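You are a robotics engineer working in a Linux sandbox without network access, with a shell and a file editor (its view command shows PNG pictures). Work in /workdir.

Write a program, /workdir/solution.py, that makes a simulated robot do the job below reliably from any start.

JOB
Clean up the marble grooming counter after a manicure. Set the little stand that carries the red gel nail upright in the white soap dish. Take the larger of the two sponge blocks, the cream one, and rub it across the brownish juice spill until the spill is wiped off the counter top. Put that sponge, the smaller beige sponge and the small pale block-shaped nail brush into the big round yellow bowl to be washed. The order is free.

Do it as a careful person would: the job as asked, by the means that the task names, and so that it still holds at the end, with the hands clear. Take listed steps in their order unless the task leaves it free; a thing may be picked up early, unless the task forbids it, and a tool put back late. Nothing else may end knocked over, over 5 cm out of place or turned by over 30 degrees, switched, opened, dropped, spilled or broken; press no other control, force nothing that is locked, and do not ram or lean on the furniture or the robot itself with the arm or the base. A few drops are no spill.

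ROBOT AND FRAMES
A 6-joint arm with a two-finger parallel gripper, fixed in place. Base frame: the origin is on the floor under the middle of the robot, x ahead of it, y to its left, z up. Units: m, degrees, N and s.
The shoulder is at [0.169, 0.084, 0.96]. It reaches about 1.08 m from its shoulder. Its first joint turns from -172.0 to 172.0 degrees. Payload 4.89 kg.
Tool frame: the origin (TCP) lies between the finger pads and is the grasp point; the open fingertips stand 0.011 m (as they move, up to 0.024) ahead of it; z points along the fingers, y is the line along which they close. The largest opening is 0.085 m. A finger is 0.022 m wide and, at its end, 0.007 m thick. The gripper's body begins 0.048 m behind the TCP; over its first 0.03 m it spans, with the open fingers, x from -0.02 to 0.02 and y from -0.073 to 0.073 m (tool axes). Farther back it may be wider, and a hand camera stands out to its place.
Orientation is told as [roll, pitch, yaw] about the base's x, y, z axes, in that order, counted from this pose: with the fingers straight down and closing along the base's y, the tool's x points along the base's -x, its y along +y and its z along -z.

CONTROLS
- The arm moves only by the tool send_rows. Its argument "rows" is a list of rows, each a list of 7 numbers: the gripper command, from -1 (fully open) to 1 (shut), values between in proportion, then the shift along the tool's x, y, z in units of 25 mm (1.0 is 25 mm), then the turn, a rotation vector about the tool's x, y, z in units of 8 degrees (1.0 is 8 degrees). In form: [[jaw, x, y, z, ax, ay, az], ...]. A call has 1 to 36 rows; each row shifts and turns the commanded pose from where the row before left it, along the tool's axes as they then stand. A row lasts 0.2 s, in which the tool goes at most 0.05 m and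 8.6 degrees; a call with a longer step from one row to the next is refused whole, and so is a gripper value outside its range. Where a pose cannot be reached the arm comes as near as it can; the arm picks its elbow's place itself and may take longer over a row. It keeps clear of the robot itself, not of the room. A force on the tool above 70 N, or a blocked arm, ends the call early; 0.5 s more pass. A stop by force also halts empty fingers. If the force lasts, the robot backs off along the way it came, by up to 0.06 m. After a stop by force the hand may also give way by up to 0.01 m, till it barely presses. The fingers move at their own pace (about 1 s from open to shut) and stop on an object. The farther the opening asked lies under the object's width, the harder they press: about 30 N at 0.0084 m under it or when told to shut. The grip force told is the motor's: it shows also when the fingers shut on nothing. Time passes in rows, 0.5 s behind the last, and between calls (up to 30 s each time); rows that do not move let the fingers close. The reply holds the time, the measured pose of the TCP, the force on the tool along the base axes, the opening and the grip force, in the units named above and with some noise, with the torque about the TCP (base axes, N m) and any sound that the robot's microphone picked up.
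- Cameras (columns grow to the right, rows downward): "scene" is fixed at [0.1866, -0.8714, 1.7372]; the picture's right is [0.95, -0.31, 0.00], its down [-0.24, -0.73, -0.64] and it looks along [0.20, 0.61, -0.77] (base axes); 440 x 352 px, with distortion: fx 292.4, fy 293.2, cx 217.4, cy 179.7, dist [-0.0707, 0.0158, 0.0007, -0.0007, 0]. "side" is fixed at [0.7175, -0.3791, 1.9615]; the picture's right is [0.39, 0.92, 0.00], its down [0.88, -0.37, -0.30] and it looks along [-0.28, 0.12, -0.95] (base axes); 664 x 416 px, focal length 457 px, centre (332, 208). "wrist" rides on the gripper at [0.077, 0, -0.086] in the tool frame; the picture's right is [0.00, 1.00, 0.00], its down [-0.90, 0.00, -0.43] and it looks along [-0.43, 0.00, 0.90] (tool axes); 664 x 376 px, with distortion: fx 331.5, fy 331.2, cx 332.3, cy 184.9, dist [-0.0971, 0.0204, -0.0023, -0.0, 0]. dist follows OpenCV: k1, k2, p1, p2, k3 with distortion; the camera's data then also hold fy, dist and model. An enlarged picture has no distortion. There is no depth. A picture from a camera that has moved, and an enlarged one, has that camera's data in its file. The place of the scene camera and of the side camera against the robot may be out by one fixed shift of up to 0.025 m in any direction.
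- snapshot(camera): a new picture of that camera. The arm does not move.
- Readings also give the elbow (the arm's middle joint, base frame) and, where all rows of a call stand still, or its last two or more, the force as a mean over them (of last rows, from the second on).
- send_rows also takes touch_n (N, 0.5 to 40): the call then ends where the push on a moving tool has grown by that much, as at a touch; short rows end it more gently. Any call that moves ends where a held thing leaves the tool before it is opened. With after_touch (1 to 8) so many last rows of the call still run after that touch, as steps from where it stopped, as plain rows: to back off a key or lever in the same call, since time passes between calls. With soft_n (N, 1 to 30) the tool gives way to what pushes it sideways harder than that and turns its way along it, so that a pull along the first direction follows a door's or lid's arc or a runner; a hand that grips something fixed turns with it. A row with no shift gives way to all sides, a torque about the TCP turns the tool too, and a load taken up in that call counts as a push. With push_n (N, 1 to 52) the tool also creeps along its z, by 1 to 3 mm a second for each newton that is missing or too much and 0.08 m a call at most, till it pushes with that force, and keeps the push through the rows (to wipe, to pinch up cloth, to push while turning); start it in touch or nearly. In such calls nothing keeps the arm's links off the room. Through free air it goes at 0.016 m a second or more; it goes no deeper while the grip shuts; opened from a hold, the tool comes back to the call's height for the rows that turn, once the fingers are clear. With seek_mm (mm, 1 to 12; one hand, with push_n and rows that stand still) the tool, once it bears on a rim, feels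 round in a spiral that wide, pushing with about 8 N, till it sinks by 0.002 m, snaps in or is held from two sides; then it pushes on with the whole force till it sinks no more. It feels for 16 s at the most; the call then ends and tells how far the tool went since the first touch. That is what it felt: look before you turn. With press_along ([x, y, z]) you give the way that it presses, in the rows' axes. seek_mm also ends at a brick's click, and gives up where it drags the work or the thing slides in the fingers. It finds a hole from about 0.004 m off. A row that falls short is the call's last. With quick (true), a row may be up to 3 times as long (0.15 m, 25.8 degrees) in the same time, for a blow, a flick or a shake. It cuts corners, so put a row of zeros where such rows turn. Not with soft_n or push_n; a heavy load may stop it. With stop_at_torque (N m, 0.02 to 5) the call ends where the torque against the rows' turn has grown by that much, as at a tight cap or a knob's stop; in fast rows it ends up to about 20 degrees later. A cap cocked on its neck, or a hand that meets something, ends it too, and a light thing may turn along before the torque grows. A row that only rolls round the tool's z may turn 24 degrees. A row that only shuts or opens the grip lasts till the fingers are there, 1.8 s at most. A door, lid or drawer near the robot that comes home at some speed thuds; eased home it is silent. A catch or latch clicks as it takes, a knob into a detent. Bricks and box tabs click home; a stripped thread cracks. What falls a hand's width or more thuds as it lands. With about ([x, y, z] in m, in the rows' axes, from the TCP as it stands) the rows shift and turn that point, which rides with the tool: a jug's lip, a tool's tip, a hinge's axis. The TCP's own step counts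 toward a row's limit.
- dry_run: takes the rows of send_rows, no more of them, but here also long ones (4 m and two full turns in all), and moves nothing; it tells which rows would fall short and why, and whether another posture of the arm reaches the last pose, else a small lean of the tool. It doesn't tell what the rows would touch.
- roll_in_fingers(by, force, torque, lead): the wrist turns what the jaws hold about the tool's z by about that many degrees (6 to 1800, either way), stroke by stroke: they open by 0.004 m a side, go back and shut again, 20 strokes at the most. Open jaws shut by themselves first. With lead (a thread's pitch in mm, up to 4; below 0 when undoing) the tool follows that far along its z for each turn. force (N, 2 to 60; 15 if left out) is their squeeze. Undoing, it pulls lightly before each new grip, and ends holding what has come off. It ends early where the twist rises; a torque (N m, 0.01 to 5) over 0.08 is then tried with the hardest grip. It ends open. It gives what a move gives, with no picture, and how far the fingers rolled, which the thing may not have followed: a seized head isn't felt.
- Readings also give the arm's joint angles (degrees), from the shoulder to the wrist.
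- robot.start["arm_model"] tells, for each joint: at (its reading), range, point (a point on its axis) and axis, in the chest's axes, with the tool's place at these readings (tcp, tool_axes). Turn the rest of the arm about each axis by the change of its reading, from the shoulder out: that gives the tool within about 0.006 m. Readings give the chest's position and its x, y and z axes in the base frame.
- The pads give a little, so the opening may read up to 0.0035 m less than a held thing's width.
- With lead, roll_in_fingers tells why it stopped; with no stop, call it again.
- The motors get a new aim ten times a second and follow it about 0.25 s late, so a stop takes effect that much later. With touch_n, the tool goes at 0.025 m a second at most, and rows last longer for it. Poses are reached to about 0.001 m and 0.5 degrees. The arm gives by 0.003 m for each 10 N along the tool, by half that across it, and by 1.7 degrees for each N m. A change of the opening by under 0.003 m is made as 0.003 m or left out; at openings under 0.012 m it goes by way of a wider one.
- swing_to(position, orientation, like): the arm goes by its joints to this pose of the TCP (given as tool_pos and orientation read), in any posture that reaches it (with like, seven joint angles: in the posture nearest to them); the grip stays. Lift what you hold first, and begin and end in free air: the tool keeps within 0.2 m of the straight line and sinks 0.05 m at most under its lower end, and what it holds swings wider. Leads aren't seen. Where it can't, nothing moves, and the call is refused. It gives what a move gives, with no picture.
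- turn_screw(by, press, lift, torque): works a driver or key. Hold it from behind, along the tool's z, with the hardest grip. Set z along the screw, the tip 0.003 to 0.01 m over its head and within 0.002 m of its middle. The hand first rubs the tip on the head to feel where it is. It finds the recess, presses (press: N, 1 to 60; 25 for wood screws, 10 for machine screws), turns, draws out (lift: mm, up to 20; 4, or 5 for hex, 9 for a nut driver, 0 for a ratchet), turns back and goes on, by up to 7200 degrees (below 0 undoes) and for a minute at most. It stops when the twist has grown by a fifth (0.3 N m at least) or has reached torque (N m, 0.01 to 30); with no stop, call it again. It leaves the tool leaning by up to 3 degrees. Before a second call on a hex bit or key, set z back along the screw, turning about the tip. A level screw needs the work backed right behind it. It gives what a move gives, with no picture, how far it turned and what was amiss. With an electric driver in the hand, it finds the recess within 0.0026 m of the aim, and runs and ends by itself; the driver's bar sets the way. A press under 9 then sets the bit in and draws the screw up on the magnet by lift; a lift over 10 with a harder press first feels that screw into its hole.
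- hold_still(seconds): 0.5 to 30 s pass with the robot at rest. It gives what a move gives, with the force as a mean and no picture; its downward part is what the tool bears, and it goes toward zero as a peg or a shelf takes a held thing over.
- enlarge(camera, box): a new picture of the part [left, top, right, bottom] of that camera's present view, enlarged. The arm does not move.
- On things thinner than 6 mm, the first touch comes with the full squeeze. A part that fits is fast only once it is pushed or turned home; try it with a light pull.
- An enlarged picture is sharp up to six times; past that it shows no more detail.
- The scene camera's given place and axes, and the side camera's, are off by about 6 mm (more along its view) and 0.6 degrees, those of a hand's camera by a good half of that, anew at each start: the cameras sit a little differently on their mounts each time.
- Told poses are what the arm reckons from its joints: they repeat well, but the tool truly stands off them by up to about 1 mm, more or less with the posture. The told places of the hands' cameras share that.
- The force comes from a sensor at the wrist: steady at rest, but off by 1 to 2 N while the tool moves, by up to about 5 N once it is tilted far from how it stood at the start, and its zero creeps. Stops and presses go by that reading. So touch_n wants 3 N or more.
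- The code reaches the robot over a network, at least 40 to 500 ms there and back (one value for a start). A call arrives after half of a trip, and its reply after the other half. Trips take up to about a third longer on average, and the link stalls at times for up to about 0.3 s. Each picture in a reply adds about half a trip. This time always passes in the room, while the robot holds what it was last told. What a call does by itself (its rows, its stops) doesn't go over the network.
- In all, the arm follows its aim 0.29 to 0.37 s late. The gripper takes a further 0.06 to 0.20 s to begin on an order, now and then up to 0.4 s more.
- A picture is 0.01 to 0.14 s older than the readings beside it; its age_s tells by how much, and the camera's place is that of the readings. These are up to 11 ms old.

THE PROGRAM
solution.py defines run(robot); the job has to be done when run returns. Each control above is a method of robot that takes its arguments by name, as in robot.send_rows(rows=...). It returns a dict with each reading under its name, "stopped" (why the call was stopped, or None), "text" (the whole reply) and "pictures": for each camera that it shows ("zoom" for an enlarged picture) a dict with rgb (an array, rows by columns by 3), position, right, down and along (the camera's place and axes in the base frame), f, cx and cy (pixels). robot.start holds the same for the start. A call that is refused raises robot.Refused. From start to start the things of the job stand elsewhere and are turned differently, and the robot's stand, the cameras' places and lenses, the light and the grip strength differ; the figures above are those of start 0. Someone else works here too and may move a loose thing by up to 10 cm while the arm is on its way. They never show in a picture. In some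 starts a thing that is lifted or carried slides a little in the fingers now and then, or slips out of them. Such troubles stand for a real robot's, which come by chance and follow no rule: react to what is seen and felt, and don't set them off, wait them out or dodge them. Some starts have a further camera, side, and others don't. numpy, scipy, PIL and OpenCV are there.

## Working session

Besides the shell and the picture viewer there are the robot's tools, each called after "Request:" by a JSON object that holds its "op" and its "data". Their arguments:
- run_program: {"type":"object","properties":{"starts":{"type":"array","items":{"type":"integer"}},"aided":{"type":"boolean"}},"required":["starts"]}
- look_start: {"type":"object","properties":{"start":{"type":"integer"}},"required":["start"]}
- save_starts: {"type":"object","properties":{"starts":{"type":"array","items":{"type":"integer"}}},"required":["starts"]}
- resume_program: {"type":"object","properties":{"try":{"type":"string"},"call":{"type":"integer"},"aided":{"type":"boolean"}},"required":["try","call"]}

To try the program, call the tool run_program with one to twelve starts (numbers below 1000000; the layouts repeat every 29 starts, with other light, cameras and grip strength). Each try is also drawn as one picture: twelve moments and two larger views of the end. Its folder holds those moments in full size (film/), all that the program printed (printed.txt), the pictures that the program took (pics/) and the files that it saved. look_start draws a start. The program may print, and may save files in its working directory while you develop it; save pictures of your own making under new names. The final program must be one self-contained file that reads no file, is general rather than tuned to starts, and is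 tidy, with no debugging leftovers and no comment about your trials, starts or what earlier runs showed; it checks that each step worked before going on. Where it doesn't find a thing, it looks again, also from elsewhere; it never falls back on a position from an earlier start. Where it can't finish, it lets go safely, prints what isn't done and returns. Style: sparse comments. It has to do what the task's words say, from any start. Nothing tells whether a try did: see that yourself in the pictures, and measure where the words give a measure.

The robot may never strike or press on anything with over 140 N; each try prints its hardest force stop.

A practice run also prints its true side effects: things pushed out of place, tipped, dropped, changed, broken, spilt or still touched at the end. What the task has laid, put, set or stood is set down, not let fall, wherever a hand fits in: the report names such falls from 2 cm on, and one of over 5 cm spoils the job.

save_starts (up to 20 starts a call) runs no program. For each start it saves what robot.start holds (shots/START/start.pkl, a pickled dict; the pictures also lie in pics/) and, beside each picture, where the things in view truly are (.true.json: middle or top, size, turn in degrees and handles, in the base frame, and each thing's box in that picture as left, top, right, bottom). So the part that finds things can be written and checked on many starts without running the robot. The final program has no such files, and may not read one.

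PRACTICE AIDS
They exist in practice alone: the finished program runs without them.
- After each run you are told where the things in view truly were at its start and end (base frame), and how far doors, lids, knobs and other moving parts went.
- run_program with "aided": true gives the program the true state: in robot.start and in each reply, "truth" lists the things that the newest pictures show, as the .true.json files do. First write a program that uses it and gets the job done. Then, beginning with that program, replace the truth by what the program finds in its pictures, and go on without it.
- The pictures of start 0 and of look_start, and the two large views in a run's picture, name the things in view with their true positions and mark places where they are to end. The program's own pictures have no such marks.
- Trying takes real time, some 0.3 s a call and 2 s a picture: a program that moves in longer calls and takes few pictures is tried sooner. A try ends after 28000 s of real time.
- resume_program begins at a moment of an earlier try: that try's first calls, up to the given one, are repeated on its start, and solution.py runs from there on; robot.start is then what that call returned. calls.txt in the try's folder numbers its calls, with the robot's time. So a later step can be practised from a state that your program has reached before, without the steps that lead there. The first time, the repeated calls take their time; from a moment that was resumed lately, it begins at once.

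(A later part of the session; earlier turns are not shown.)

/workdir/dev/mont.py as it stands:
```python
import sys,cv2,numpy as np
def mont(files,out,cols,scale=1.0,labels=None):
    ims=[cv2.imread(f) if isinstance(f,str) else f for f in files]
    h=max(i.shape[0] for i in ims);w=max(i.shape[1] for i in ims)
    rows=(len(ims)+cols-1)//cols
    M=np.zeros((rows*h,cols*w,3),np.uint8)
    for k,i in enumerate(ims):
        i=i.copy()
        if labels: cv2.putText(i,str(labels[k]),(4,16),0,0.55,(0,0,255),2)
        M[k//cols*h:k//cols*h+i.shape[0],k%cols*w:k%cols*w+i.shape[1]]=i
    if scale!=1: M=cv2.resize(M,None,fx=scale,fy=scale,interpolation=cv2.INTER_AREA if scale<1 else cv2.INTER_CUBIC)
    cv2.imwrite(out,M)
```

View /workdir/dev/m1.png

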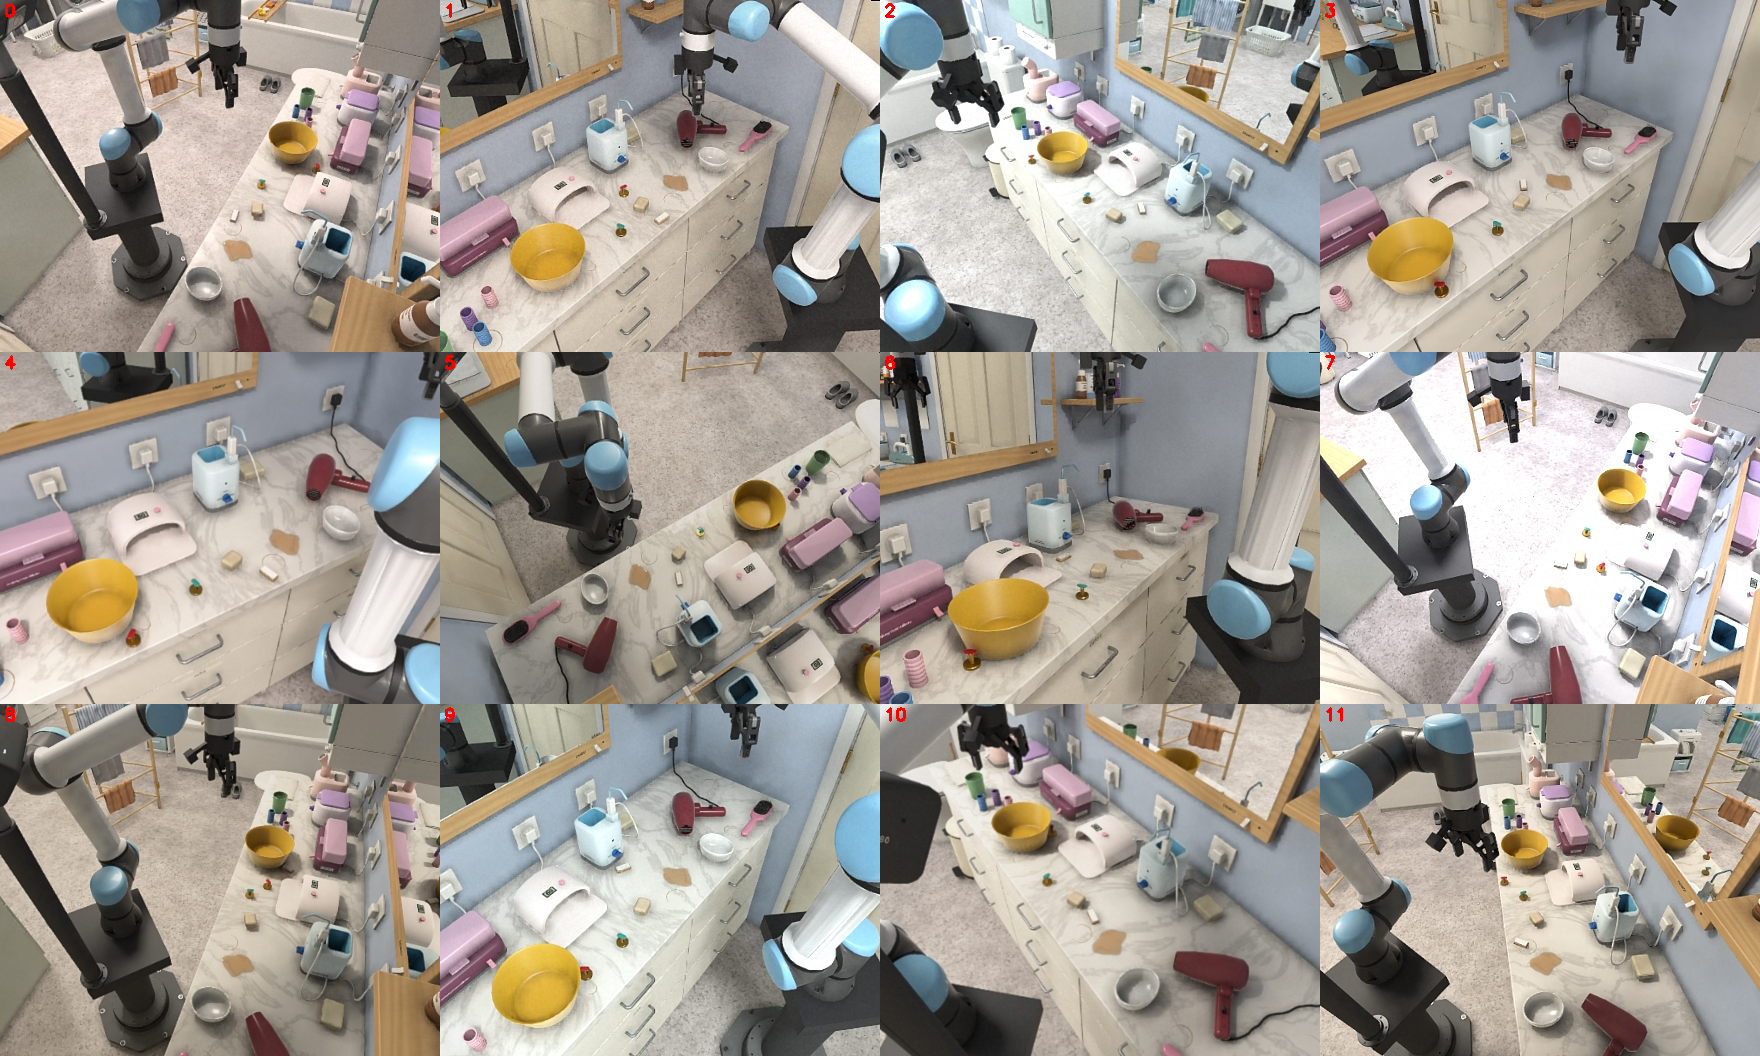

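View /workdir/dev/m2.png

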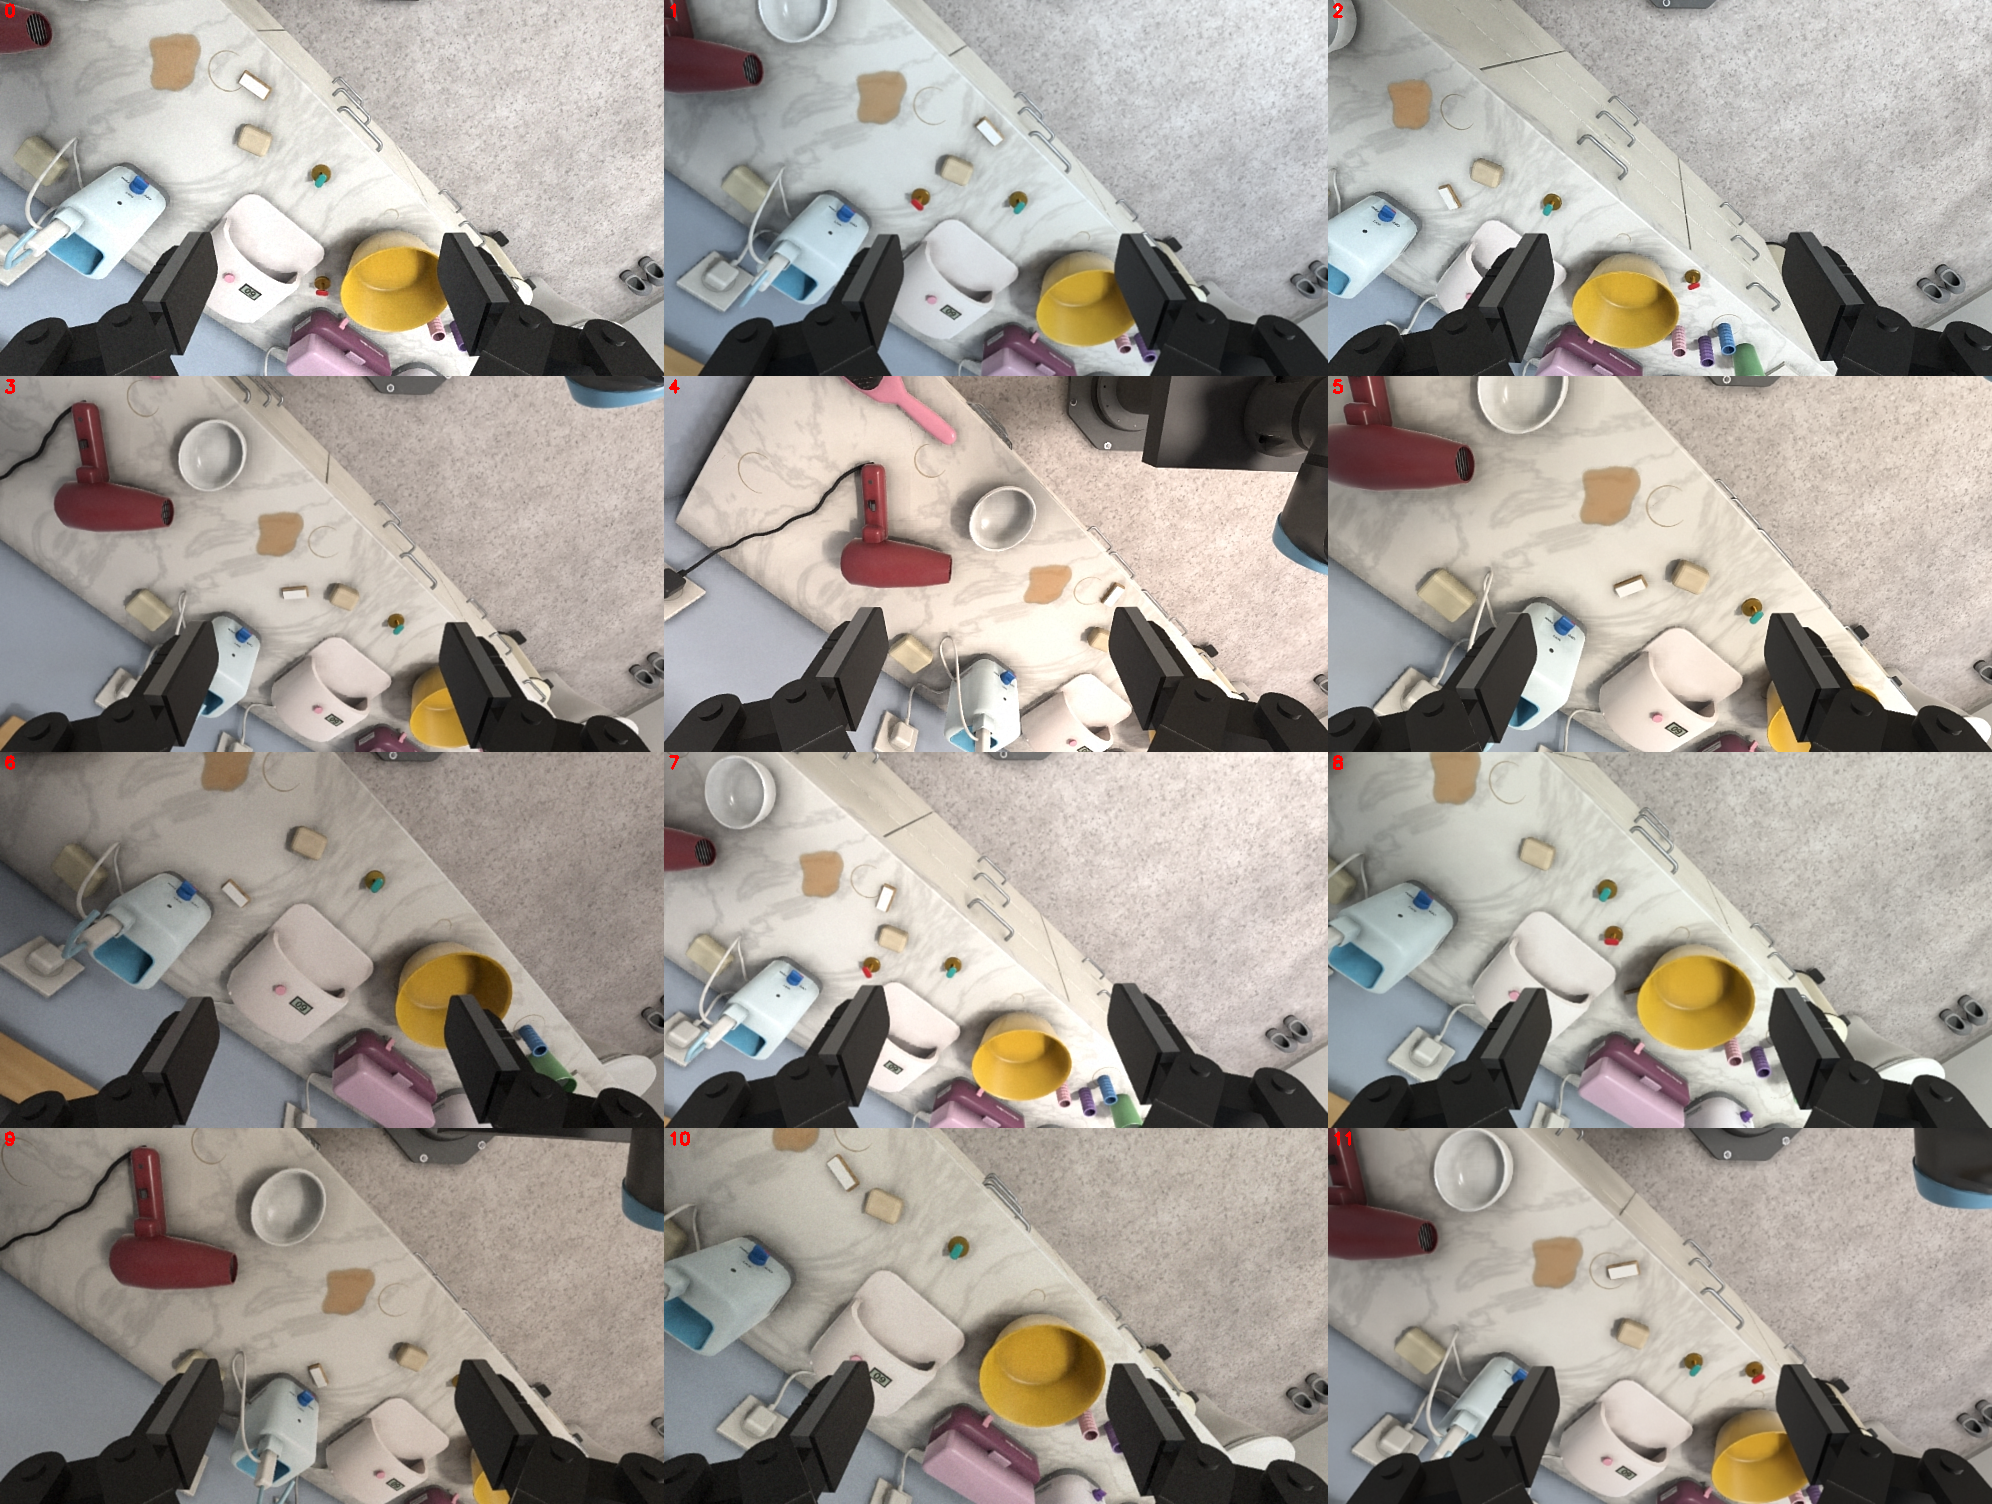

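```bash
cd /workdir && python3 -c "
import json,numpy as np
R=np.array([[1,1],[-1,1]])/np.sqrt(2)  # u along (1,1), v along (-1,1)
for i in range(20):
    print(i)
    S={}
    for c in ['scene','wrist','side']:
        T=json.load(open(f'shots/{i}/pics/000_{c}.true.json'))['things']
        for t in T:
            S.setdefault((t['name'],tuple(t.get('centre',t.get('top')))),[]).append(c)
    ref=[k[1] for k in S if k[0]=='makeup sponge'][0]
    print('  ref',(R@np.array(ref[:2])).round(3), [ (k[0],(R@(np.array(k[1][:2])-ref[:2])).round(3).tolist(),''.join(x[1] for x in v)) for k,v in S.items() if k[0] in('gel nail stand','nail brush') or 'gel' in k[0]])
"; cat shots/10/pics/000_wrist.true.json; cat shots/14/pics/000_wrist.true.json;  cat shots/16/pics/000_wrist.true.json
```

```text
0
  ref [ 0.1 -0.6] [('gel nail stand', [0.293, -0.142], 'cri'), ('nail brush', [-0.056, 0.064], 'cri')]
1
  ref [ 0.2 -0.6] [('gel nail stand', [-0.009, -0.09], 'cri'), ('nail brush', [-0.006, 0.086], 'cri')]
2
  ref [ 0.1  -0.65] [('gel nail stand', [0.433, 0.094], 'cri'), ('nail brush', [-0.026, -0.103], 'cri')]
3
  ref [ 0.25 -0.6 ] [('gel nail stand', [0.344, 0.087], 'cri'), ('nail brush', [-0.069, -0.064], 'cri')]
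4
  ref [ 0.15 -0.55] [('gel nail stand', [0.307, 0.088], 'cri'), ('nail brush', [-0.064, 0.077], 'cri')]
5
  ref [ 0.199 -0.55 ] [('gel nail stand', [0.387, -0.104], 'cri'), ('nail brush', [-0.049, -0.08], 'cri')]
6
  ref [ 0.05 -0.5 ] [('gel nail stand', [0.444, 0.003], 'cri'), ('nail brush', [-0.03, -0.149], 'cri')]
7
  ref [ 0.2 -0.6] [('gel nail stand', [0.006, -0.083], 'cri'), ('nail brush', [-0.058, 0.051], 'cri')]
8
  ref [ 0.15  -0.501] [('gel nail stand', [0.184, -0.025], 'cri'), ('nail brush', [0.302, -0.088], 'cri')]
9
  ref [ 0.2   -0.549] [('gel nail stand', [0.251, 0.022], 'cri'), ('nail brush', [-0.086, -0.153], 'cri')]
10
  ref [ 0.151 -0.5  ] [('gel nail stand', [0.318, -0.105], 'cri'), ('nail brush', [-0.076, -0.009], 'cri'), ('gel nail stand', [0.12, 0.03], 'cri')]
11
  ref [ 0.1 -0.6] [('gel nail stand', [0.214, 0.097], 'cri'), ('nail brush', [-0.085, 0.069], 'cri')]
12
  ref [ 0.25  -0.651] [('gel nail stand', [0.255, 0.087], 'cri'), ('nail brush', [-0.054, -0.146], 'cri'), ('gel nail stand', [0.12, 0.031], 'cri')]
13
  ref [ 0.2 -0.6] [('gel nail stand', [0.016, 0.07], 'cri'), ('nail brush', [-0.063, -0.021], 'cri')]
14
  ref [ 0.151 -0.5  ] [('gel nail stand', [0.021, 0.057], 'cri'), ('nail brush', [-0.118, -0.152], 'cri'), ('gel nail stand', [0.12, 0.03], 'cri')]
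15
  ref [ 0.15 -0.55] [('gel nail stand', [0.063, 0.035], 'cri'), ('nail brush', [-0.052, -0.139], 'cri')]
16
  ref [ 0.1  -0.55] [('gel nail stand', [0.188, 0.059], 'cri'), ('nail brush', [-0.052, -0.145], 'cri'), ('gel nail stand', [0.12, 0.03], 'cri')]
17
  ref [ 0.15 -0.55] [('gel nail stand', [0.198, 0.081], 'cri'), ('nail brush', [-0.04, -0.125], 'cri'), ('gel nail stand', [0.12, 0.03], 'cri')]
18
  ref [ 0.1  -0.45] [('gel nail stand', [0.199, -0.011], 'cri'), ('nail brush', [-0.058, -0.105], 'cri')]
19
  ref [ 0.15 -0.55] [('gel nail stand', [0.251, 0.081], 'cri'), ('nail brush', [0.007, -0.089], 'cri'), ('gel nail stand', [0.12, 0.03], 'cri')]
{"time_s": 0.0, "things": [{"name": "gel nail stand", "centre": [0.759, -0.096, 0.856], "size": [0.034, 0.034, 0.032], "yaw": -79.0, "tilt": 0, "foot_top_z": [0.84, 0.872]}, {"name": "soap dish", "top": [0.198, -0.452, 0.845], "size": [0.07, 0.05], "yaw": -45.0}, {"name": "face sponge", "centre": [0.495, -0.636, 0.855], "corners": [[0.505, -0.593, 0.858], [0.451, -0.638, 0.858], [0.486, -0.679, 0.858], [0.539, -0.634, 0.858]], "top_z": 0.87, "box": [-14, 75, 26, 133]}, {"name": "spinbowl", "top": [0.714, -0.007, 0.844], "size": [0.112, 0.112], "yaw": -45.0}, {"name": "makeup sponge", "centre": [0.46, -0.247, 0.854], "corners": [[0.485, -0.235, 0.854], [0.453, -0.22, 0.854], [0.435, -0.26, 0.854], [0.466, -0.275, 0.854]], "top_z": 0.868, "box": [200, 59, 240, 98]}, {"name": "nail brush", "centre": [0.413, -0.307, 0.846], "size": [0.05, 0.024, 0.013], "yaw": -149.0, "tilt": 0, "foot_top_z": [0.84, 0.853], "box": [161, 25, 197, 64]}, {"name": "gel nail stand", "centre": [0.523, -0.141, 0.856], "size": [0.034, 0.034, 0.032], "yaw": -123.0, "tilt": 0, "foot_top_z": [0.84, 0.872], "box": [284, 108, 306, 132]}]}{"time_s": 0.0, "things":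 [{"name": "gel nail stand", "centre": [0.434, -0.192, 0.856], "size": [0.034, 0.034, 0.032], "yaw": -9.0, "tilt": 0, "foot_top_z": [0.84, 0.872], "box": [220, -20, 253, 11]}, {"name": "soap dish", "top": [0.198, -0.452, 0.845], "size": [0.07, 0.05], "yaw": -45.0}, {"name": "face sponge", "centre": [0.495, -0.636, 0.855], "corners": [[0.505, -0.593, 0.858], [0.451, -0.638, 0.858], [0.486, -0.679, 0.858], [0.539, -0.634, 0.858]], "top_z": 0.87}, {"name": "spinbowl", "top": [0.714, -0.007, 0.844], "size": [0.112, 0.112], "yaw": -45.0}, {"name": "makeup sponge", "centre": [0.46, -0.247, 0.854], "corners": [[0.485, -0.235, 0.854], [0.453, -0.22, 0.854], [0.435, -0.26, 0.854], [0.466, -0.275, 0.854]], "top_z": 0.868, "box": [169, -6, 218, 42]}, {"name": "nail brush", "centre": [0.484, -0.438, 0.846], "size": [0.05, 0.024, 0.013], "yaw": 135.0, "tilt": 0, "foot_top_z": [0.84, 0.853], "box": [46, 24, 80, 65]}, {"name": "gel nail stand", "centre": [0.523, -0.141, 0.856], "size": [0.034, 0.034, 0.032], "yaw": -123.0, "tilt": 0, "foot_top_z": [0.84, 0.872], "box": [270, 55, 296, 83]}, {"name": "nail lamp button", "centre": [0.679, -0.297, 0.932], "handles": [[0.679, -0.297, 0.935]], "moves": "slides", "axis": [0.0, 0.0, -1.0], "now": -0.0, "shut_open": [0.0, 0.003], "box": [155, 198, 170, 212]}, {"name": "drip bowl", "centre": [0.714, -0.007, 0.884], "size": [0.202, 0.197, 0.089], "yaw": -45.0, "tilt": 0, "foot_top_z": [0.84, 0.929], "box": [308, 151, 461, 286]}, {"name": "nail lamp", "centre": [0.693, -0.268, 0.884], "size": [0.2, 0.21, 0.089], "yaw": -135.0, "tilt": 0, "foot_top_z": [0.84, 0.929], "box": [112, 98, 293, 265]}, {"name": "flosser wand", "centre": [0.506, -0.463, 1.056], "size": [0.02, 0.078, 0.125], "yaw": -135.0, "tilt": 0, "foot_top_z": [0.993, 1.118]}]}{"time_s":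 0.0, "things": [{"name": "gel nail stand", "centre": [0.551, -0.143, 0.856], "size": [0.034, 0.034, 0.032], "yaw": 17.0, "tilt": 0, "foot_top_z": [0.84, 0.872], "box": [398, 113, 423, 137]}, {"name": "soap dish", "top": [0.198, -0.523, 0.845], "size": [0.07, 0.05], "yaw": -45.0}, {"name": "face sponge", "centre": [0.495, -0.707, 0.855], "corners": [[0.505, -0.664, 0.858], [0.451, -0.709, 0.858], [0.486, -0.75, 0.858], [0.539, -0.705, 0.858]], "top_z": 0.87, "box": [-12, 58, 60, 124]}, {"name": "spinbowl", "top": [0.714, -0.077, 0.844], "size": [0.112, 0.112], "yaw": -45.0}, {"name": "makeup sponge", "centre": [0.46, -0.318, 0.854], "corners": [[0.485, -0.305, 0.854], [0.453, -0.291, 0.854], [0.435, -0.331, 0.854], [0.466, -0.345, 0.854]], "top_z": 0.868, "box": [263, 38, 307, 81]}, {"name": "nail brush", "centre": [0.526, -0.457, 0.846], "size": [0.05, 0.024, 0.013], "yaw": -178.0, "tilt": 0, "foot_top_z": [0.84, 0.853], "box": [181, 90, 205, 125]}, {"name": "flosser wand", "centre": [0.506, -0.534, 1.056], "size": [0.02, 0.078, 0.125], "yaw": -135.0, "tilt": 0, "foot_top_z": [0.993, 1.118], "box": [-14, 119, 51, 180]}, {"name": "nail lamp button", "centre": [0.679, -0.367, 0.932], "handles": [[0.679, -0.367, 0.935]], "moves": "slides", "axis": [0.0, 0.0, -1.0], "now": -0.0, "shut_open": [0.0, 0.003], "box": [245, 226, 258, 239]}, {"name": "gel nail stand", "centre": [0.523, -0.212, 0.856], "size": [0.034, 0.034, 0.032], "yaw": -123.0, "tilt": 0, "foot_top_z": [0.84, 0.872], "box": [351, 93, 376, 119]}, {"name": "nail lamp", "centre": [0.693, -0.339, 0.884], "size": [0.2, 0.21, 0.089], "yaw": -135.0, "tilt": 0, "foot_top_z": [0.84, 0.929], "box": [193, 131, 363, 294]}, {"name": "flosser dial", "centre": [0.524, -0.509, 0.89], "handles": [[0.519, -0.504, 0.89]], "moves":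 "turns", "axis": [0.71, -0.71, 0.0], "pivot": [0.531, -0.516, 0.89], "now": 0.0, "shut_open": [0.0, 180.0], "box": [129, 102, 155, 126]}, {"name": "water flosser", "centre": [0.573, -0.558, 0.929], "size": [0.11, 0.12, 0.178], "yaw": -135.0, "tilt": 0, "foot_top_z": [0.84, 1.017], "box": [18, 91, 179, 230]}]}
```

Request:
{"op": "look_start", "data": {"start": 10}}

```text
t: 0.0
tool_pos: [0.4666, -0.0826, 1.2697]
orientation: [0.1, -0.1, 0.2]
contact_force: [0.0, 0.0, 0.0]
wrist_torque: [0.0, 0.0, 0.0]
gripper_width: 0.0852
grasp_force: 0.1
joint angles: [-30.4, -10.3, 0.0, 80.4, 70.1, 89.9, -30.6]
elbow: [-0.0019, 0.045, 1.378]
chest position: [0.0, 0.0001, 0.96]
chest axes: [[1.0, 0.0004, 0.0], [-0.0004, 1.0, 0.0], [0.0, 0.0, 1.0]]
pictures: runs/002_start10/pics/000_scene.png, runs/002_start10/pics/000_wrist.png, runs/002_start10/pics/000_side.png
```

View /workdir/runs/002_start10/pics/000_side.png

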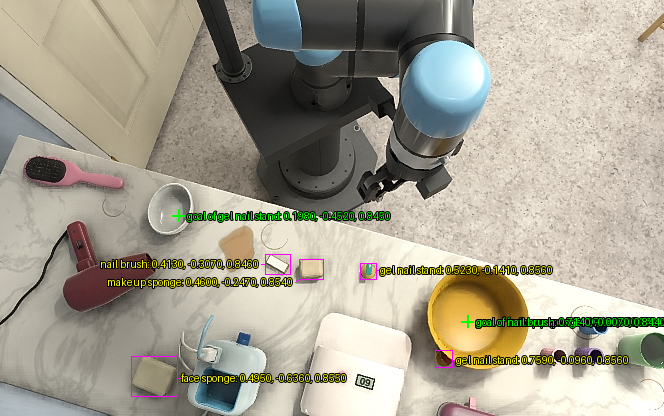

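```bash
cd /workdir && python3 -c "
import sys;sys.path.insert(0,'dev')
from mont import *
mont([f'shots/{i}/pics/000_side.png' for i in range(12)],'dev/m1.png',3,labels=list(range(12)))
"; ls runs runs/*
```

```text
runs:
002_start10

runs/002_start10:
pics
```

View /workdir/dev/m1.png

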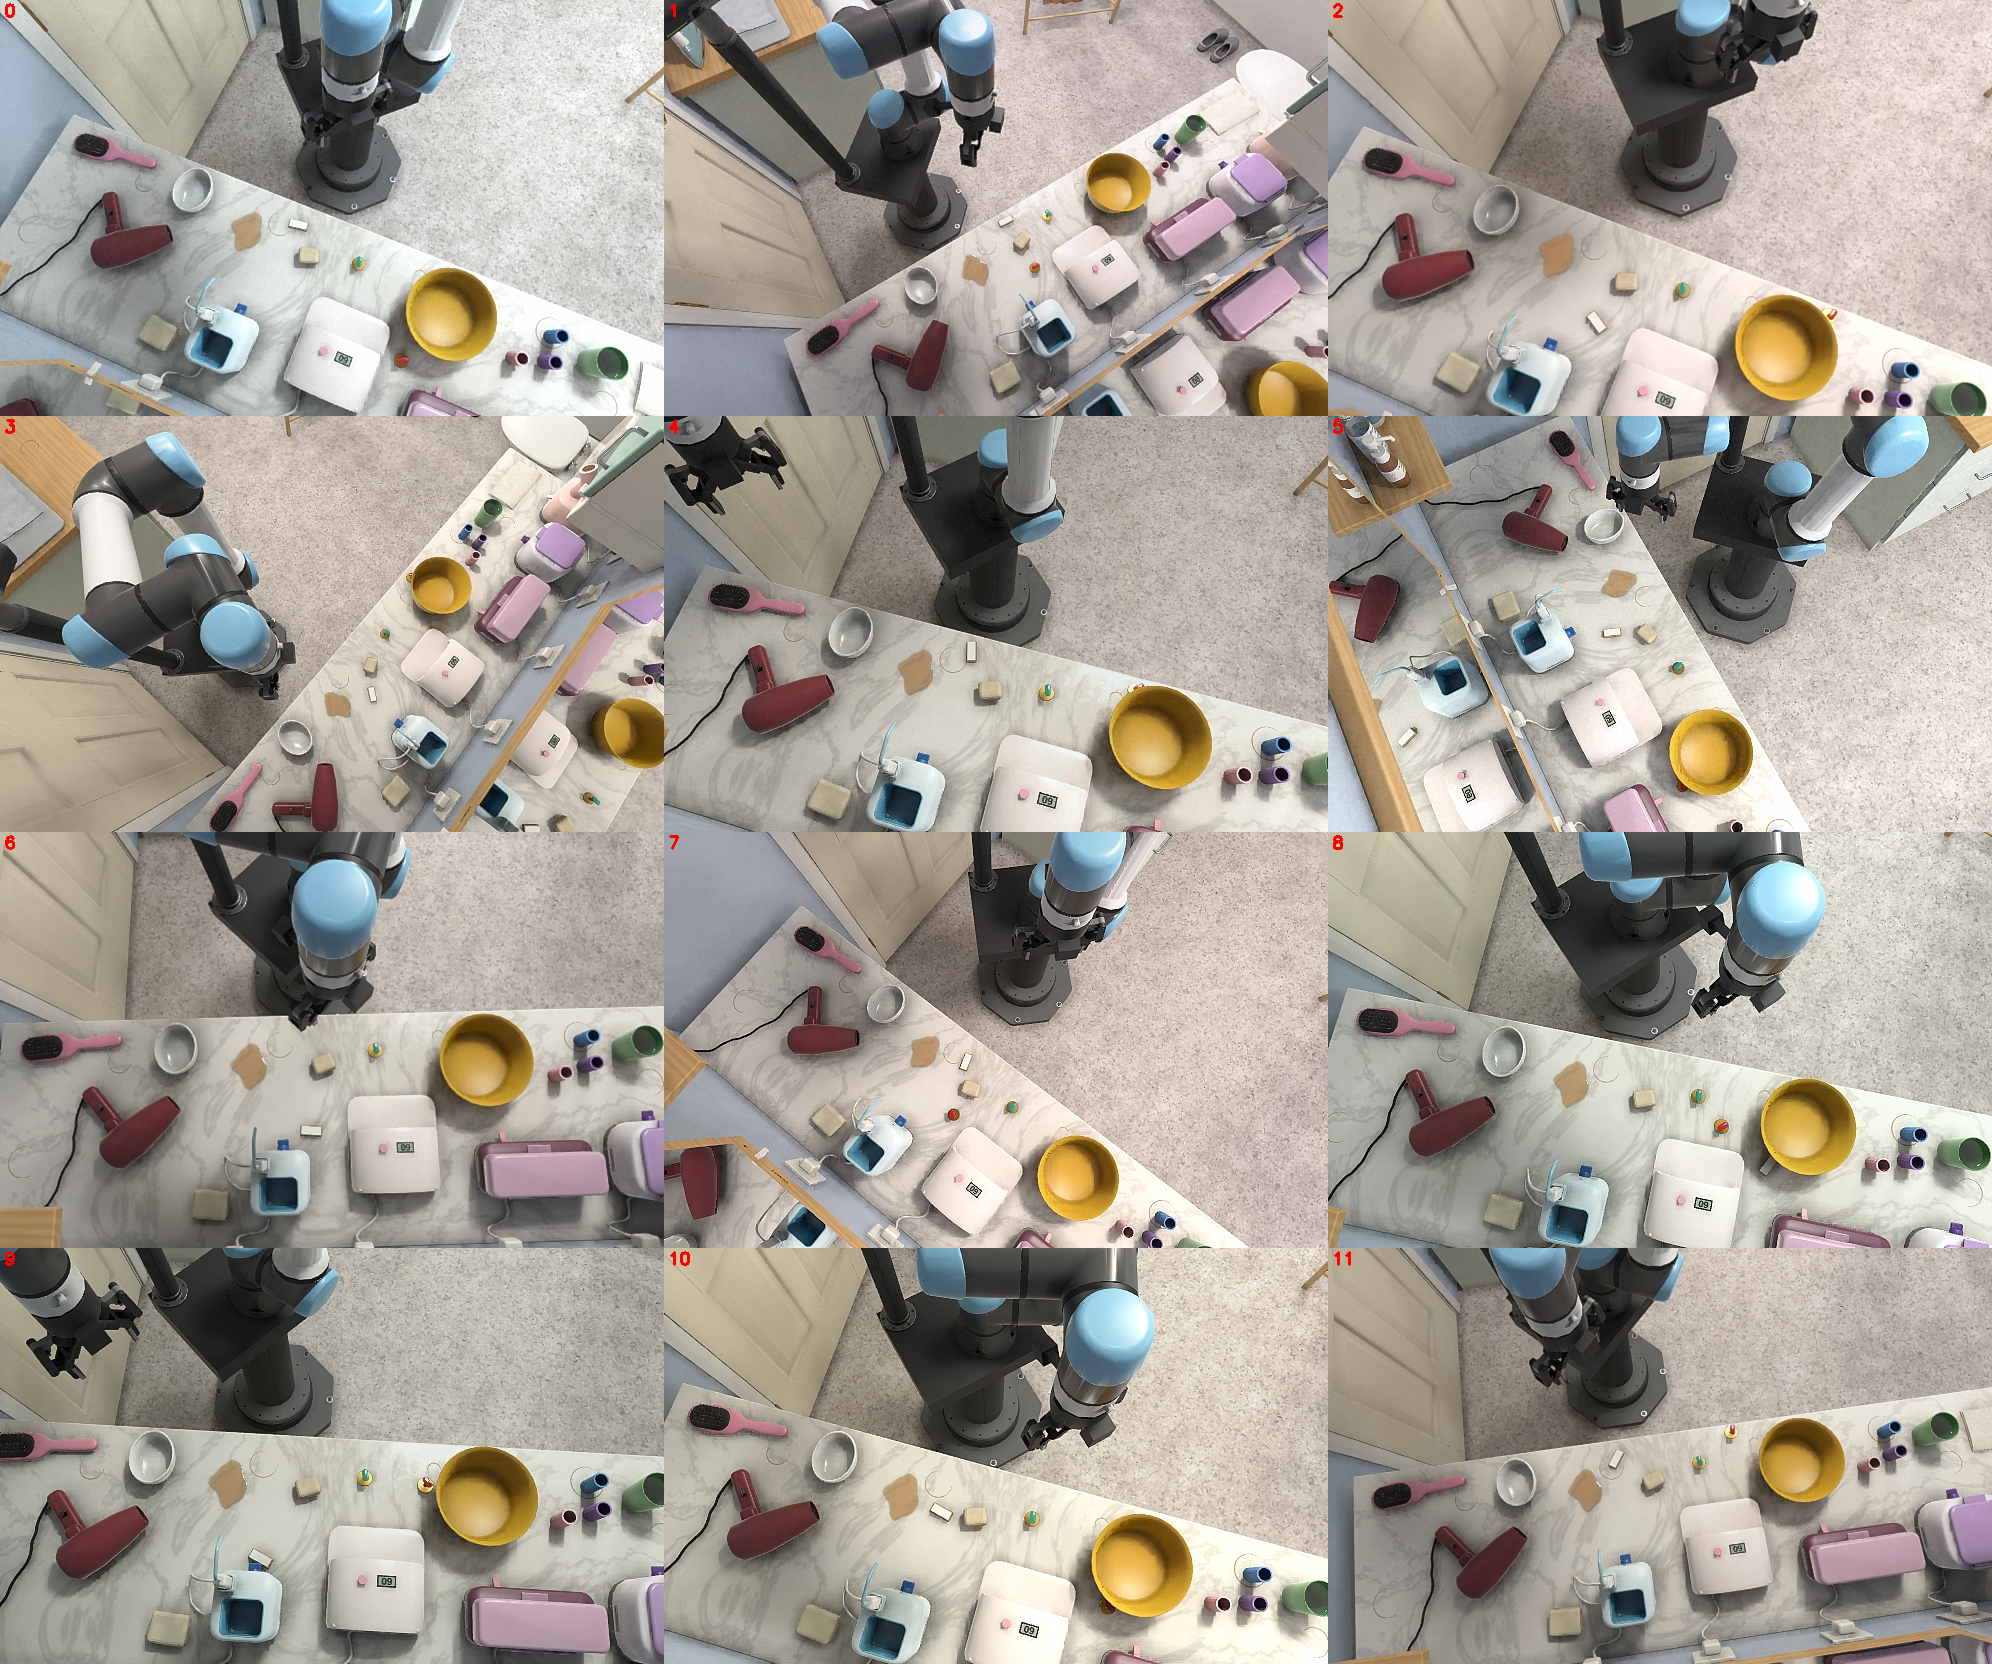

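```bash
cd /workdir && cat > dev/base.py <<'E'
import numpy as np, cv2, pickle, time
from scipy.spatial.transform import Rotation as Rot
R0=np.diag([-1.,1,-1])
def rot_of(o): return Rot.from_euler('xyz',o,degrees=True).as_matrix()@R0
def ori_of(R): return Rot.from_matrix(R@R0).as_euler('xyz',degrees=True)
def down(yaw): return rot_of([0,0,yaw])
class Arm:
    def __init__(s,robot):
        s.r=robot; s.last=robot.start; s.jaw=-1.
    @property
    def p(s): return np.array(s.last['tool_pos'])
    @property
    def R(s): return rot_of(s.last['orientation'])
    def rows(s,way,step=0.045,turn=8.):
        p,R=s.p,s.R; out=[]
        for q,Q in way:
            q=np.array(q,float); w=Rot.from_matrix(R.T@Q).as_rotvec()
            n=max(1,int(np.ceil(max(np.linalg.norm(q-p)/step,np.degrees(np.linalg.norm(w))/turn))))
            d=(q-p)/n; dR=Rot.from_rotvec(w/n).as_matrix()
            for i in range(n):
                out.append([s.jaw,*(R.T@d/0.025),*(np.degrees(w/n)/8)]); R=R@dR
            p=q
        return [[float(x) for x in r] for r in out]
    def go(s,*way,step=0.045,turn=8.,**k):
        rows=s.rows(way,step,turn)
        for i in range(0,len(rows),36):
            s.last=s.r.send_rows(rows=rows[i:i+36],**k)
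            if s.last['stopped']: break
        return s.last
E
cat dev/base.py > solution.py; cat >> solution.py <<'E'
def run(robot):
    a=Arm(robot)
    T={}
    for t in robot.start['truth']: T.setdefault(t['name'],t)
    print(robot.start['truth'])
    shots=[]
    def snap(tag,cam='wrist'):
        r=robot.snapshot(camera=cam); shots.append((tag,r)); print(tag,list(r['pictures']),r.get('t'))
    def zoom(tag,cam,box):
        r=robot.enlarge(camera=cam,box=box); shots.append((tag,r)); print(tag,{k:(v if k!='rgb' else v.shape) for k,v in r['pictures']['zoom'].items()})
    def look(tag,target,dist,yaw,tilt=0):
        R=down(yaw)@Rot.from_euler('y',tilt,degrees=True).as_matrix()
        along=R@np.array([-0.43,0,0.9]); cam=np.array(target)-along*dist
        p=cam-R@np.array([0.077,0,-0.086])
        r=a.go((p,R)); print(tag,p,r['text'],list(r['pictures']))
        if 'wrist' not in r['pictures']: snap(tag)
        else: shots.append((tag,r))
    ms=np.array(T['makeup sponge']['centre'])
    st=np.array(T['gel nail stand']['centre'])
    look('mid',ms,0.45,-45,25)
    snap('sc','scene'); snap('sd','side')
    look('stand',st,0.32,-45,0)
    zoom('standz','wrist',[277,150,387,220])
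    look('ms',ms,0.25,-45,0)
    zoom('msz','wrist',[222,120,442,250])
    look('brush',T['nail brush']['centre'],0.25,-45,0)
    zoom('brz','wrist',[252,140,412,230])
    look('dish',T['soap dish']['top'],0.3,-45,0)
    pickle.dump(shots,open('shots.pkl','wb'))
E
```

```text
(no output)
```

Request:
{"op": "run_program", "data": {"starts": [3], "aided": true}}

```text
start 3: the program ran to its end; ended at 14 s after 15 calls; force stops 0; side effects: none; picture: runs/003_start3/film.png
truly, at the start (base frame, m): gel nail stand middle [0.783, 0.058, 0.856], turned 88.0 degrees; soap dish top [0.34, -0.452, 0.845], turned -45.0 degrees; face sponge middle [0.637, -0.636, 0.855]; spinbowl top [0.856, -0.007, 0.844], turned -45.0 degrees; makeup sponge middle [0.601, -0.247, 0.854]; nail brush middle [0.598, -0.341, 0.846], turned 96.0 degrees
truly, at the end (base frame, m): gel nail stand middle [0.783, 0.058, 0.856], turned 88.0 degrees; soap dish top [0.34, -0.452, 0.845], turned -45.0 degrees; face sponge middle [0.637, -0.636, 0.855]; spinbowl top [0.856, -0.007, 0.844], turned -45.0 degrees; makeup sponge middle [0.601, -0.247, 0.854]; nail brush middle [0.598, -0.341, 0.846], turned 96.0 degrees; soap dish middle [0.34, -0.452, 0.863], turned -45.0 degrees; hair dryer middle [0.36, -0.621, 0.882], turned 175.0 degrees; hairbrush middle [0.15, -0.616, 0.86], turned -130.0 degrees; flosser hose middle [0.625, -0.54, 0.918]; flosser wand middle [0.647, -0.463, 1.056], turned -135.0 degrees; flosser dial middle [0.665, -0.439, 0.89], turned to 0.0 degrees (shut 0.0, open 180.0); creams drawer middle [0.341, -0.605, 0.65], slid to 0.0 (shut 0.0, open 0.343); water flosser middle [0.714, -0.488, 0.929], turned -135.0 degrees
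truly, parts that move: nail lamp button slides from 0 (shut) to 3 (open) mm: -0 at the start, -0 to -0 on the way, -0 at the end; flosser dial turns from 0 (shut) to 180 (open) degrees: 0 at the start, 0 to 0 on the way, 0 at the end; demister switch turns from 0 (shut) to 50 (open) degrees: -0 at the start, -0 to -0 on the way, -0 at the end; roller heater switch turns from 0 (shut) to 50 (open) degrees: -0 at the start, -0 to -0 on the way, -0 at the end; roller heater lid turns from 0 (shut) to 105 (open) degrees: -0 at the start, -0 to -0 on the way, -0 at the end; curlers drawer slides from 0 (shut) to 343 (open) mm: 0 at the start, 0 to 0 on the way, 0 at the end; creams drawer slides from 0 (shut) to 343 (open) mm: 0 at the start, 0 to 0 on the way, 0 at the end
.002, 1.3428]
joints allow a turn about the tool's z of: [130.0, -210.0]
chest position: [-0.0003, 0.0, 0.96]
chest axes: [[1.0, 0.0002, 0.0001], [-0.0002, 1.0, 0.0], [-0.0001, 0.0, 1.0]] []
stand ['wrist'] None
standz {'position': array([0.6849, 0.1547, 1.1461]), 'right': array([0.7069, 0.7073, 0.0043]), 'down': array([ 0.6378, -0.64  ,  0.4284]), 'along': array([ 0.3058, -0.3   , -0.9036]), 'f': 1776.8, 'cx': 333.4, 'cy': 187.5, 'age_s': 0.033, 'rgb': (377, 664, 3)}
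ms [ 0.57943324 -0.22543324  0.993     ] t: 9.3
tool_pos: [0.5797, -0.2263, 0.9926]
orientation: [0.3, 0.1, -45.0]
contact_force: [0.1, -0.3, 0.2]
wrist_torque: [0.05, 0.02, 0.0]
gripper_width: 0.0851
grasp_force: 0.0
joint angles: [-37.3, 11.6, 0.0, 99.6, 111.1, 89.7, 7.7]
elbow: [0.1322, -0.0457, 1.3761]
joints allow a turn about the tool's z of: [160.0, -180.0]
chest position: [-0.0002, 0.0, 0.96]
chest axes: [[1.0, -0.0001, 0.0], [0.0001, 1.0, 0.0], [0.0, 0.0, 1.0]] []
ms ['wrist'] None
msz {'position': array([ 0.5248, -0.1729,  1.0793]), 'right': array([0.7068, 0.7074, 0.0041]), 'down': array([ 0.638 , -0.6399,  0.4282]), 'along': array([ 0.3056, -0.3001, -0.9036]), 'f': 945.9, 'cx': 332.7, 'cy': 187.4, 'age_s': 0.024, 'rgb': (377, 664, 3)}
brush [ 0.57643324 -0.31943324  0.985     ] t: 11.4
tool_pos: [0.5766, -0.3197, 0.9859]
orientation: [-0.1, -0.2, -45.0]
contact_force: [0.2, 0.4, -0.2]
wrist_torque: [-0.06, 0.04, 0.01]
gripper_width: 0.0851
grasp_force: 0.0
joint angles: [-44.4, 17.1, 0.0, 93.6, 111.0, 90.1, 0.6]
elbow: [0.154, -0.083, 1.3661]
joints allow a turn about the tool's z of: [170.0, -170.0]
chest position: [-0.0002, 0.0, 0.96]
chest axes: [[1.0, -0.0001, 0.0], [0.0001, 1.0, 0.0], [0.0, 0.0, 1.0]] []
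brush ['wrist'] None
brz {'position': array([ 0.5218, -0.2653,  1.0722]), 'right': array([ 0.7067,  0.7075, -0.0025]), 'down': array([ 0.6381, -0.6359,  0.4342]), 'along': array([ 0.3056, -0.3084, -0.9009]), 'f': 1365.3, 'cx': 333.3, 'cy': 187.5, 'age_s': 0.043, 'rgb': (377, 664, 3)}
dish [ 0.30323045 -0.41523045  1.029     ] t: 14.1
tool_pos: [0.3032, -0.4148, 1.03]
orientation: [-0.3, -0.2, -45.0]
contact_force: [0.1, 0.0, 0.1]
wrist_torque: [-0.01, 0.02, 0.0]
gripper_width: 0.0851
grasp_force: 0.0
joint angles: [-75.7, -2.0, 0.0, 108.7, 107.1, 90.2, -30.8]
elbow: [0.0629, 0.016, 1.3849]
joints allow a turn about the tool's z of: [200.0, -140.0]
chest position: [-0.0002, 0.0, 0.96]
chest axes: [[1.0, -0.0001, 0.0], [0.0001, 1.0, 0.0], [0.0, 0.0, 1.0]] []
dish ['wrist'] None
```

```bash
cd /workdir && ls runs/003_start3 runs/003_start3/pics; cat runs/003_start3/calls.txt; python3 -c "
import sys;sys.path.insert(0,'dev')
from mont import *
import glob
fs=sorted(glob.glob('runs/003_start3/pics/*.png'))[3:]
print(fs)
mont(fs,'dev/m1.png',3,labels=[f.split('/')[-1] for f in fs])
"
```

```text
runs/003_start3:
calls.txt
film
film.png
pics
printed.txt
shots.pkl
solution.py

runs/003_start3/pics:
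000_scene.json
000_scene.png
000_side.json
000_side.png
000_wrist.json
000_wrist.png
002_wrist.json
002_wrist.png
003_scene.json
003_scene.png
004_side.json
004_side.png
006_wrist.json
006_wrist.png
007_zoom.json
007_zoom.png
010_wrist.json
010_wrist.png
011_zoom.json
011_zoom.png
013_wrist.json
013_wrist.png
014_zoom.json
014_zoom.png
016_wrist.json
016_wrist.png
1 2.2 s send_rows
2 2.3 s snapshot
3 2.6 s snapshot
4 2.9 s snapshot
5 5.9 s send_rows
6 6.1 s snapshot
7 6.4 s enlarge
8 9.3 s send_rows
9 9.4 s snapshot
10 9.7 s enlarge
11 11.4 s send_rows
12 11.5 s snapshot
13 11.8 s enlarge
14 14.1 s send_rows
15 14.3 s snapshot
['runs/003_start3/pics/002_wrist.png', 'runs/003_start3/pics/003_scene.png', 'runs/003_start3/pics/004_side.png', 'runs/003_start3/pics/006_wrist.png', 'runs/003_start3/pics/007_zoom.png', 'runs/003_start3/pics/010_wrist.png', 'runs/003_start3/pics/011_zoom.png', 'runs/003_start3/pics/013_wrist.png', 'runs/003_start3/pics/014_zoom.png', 'runs/003_start3/pics/016_wrist.png']
```

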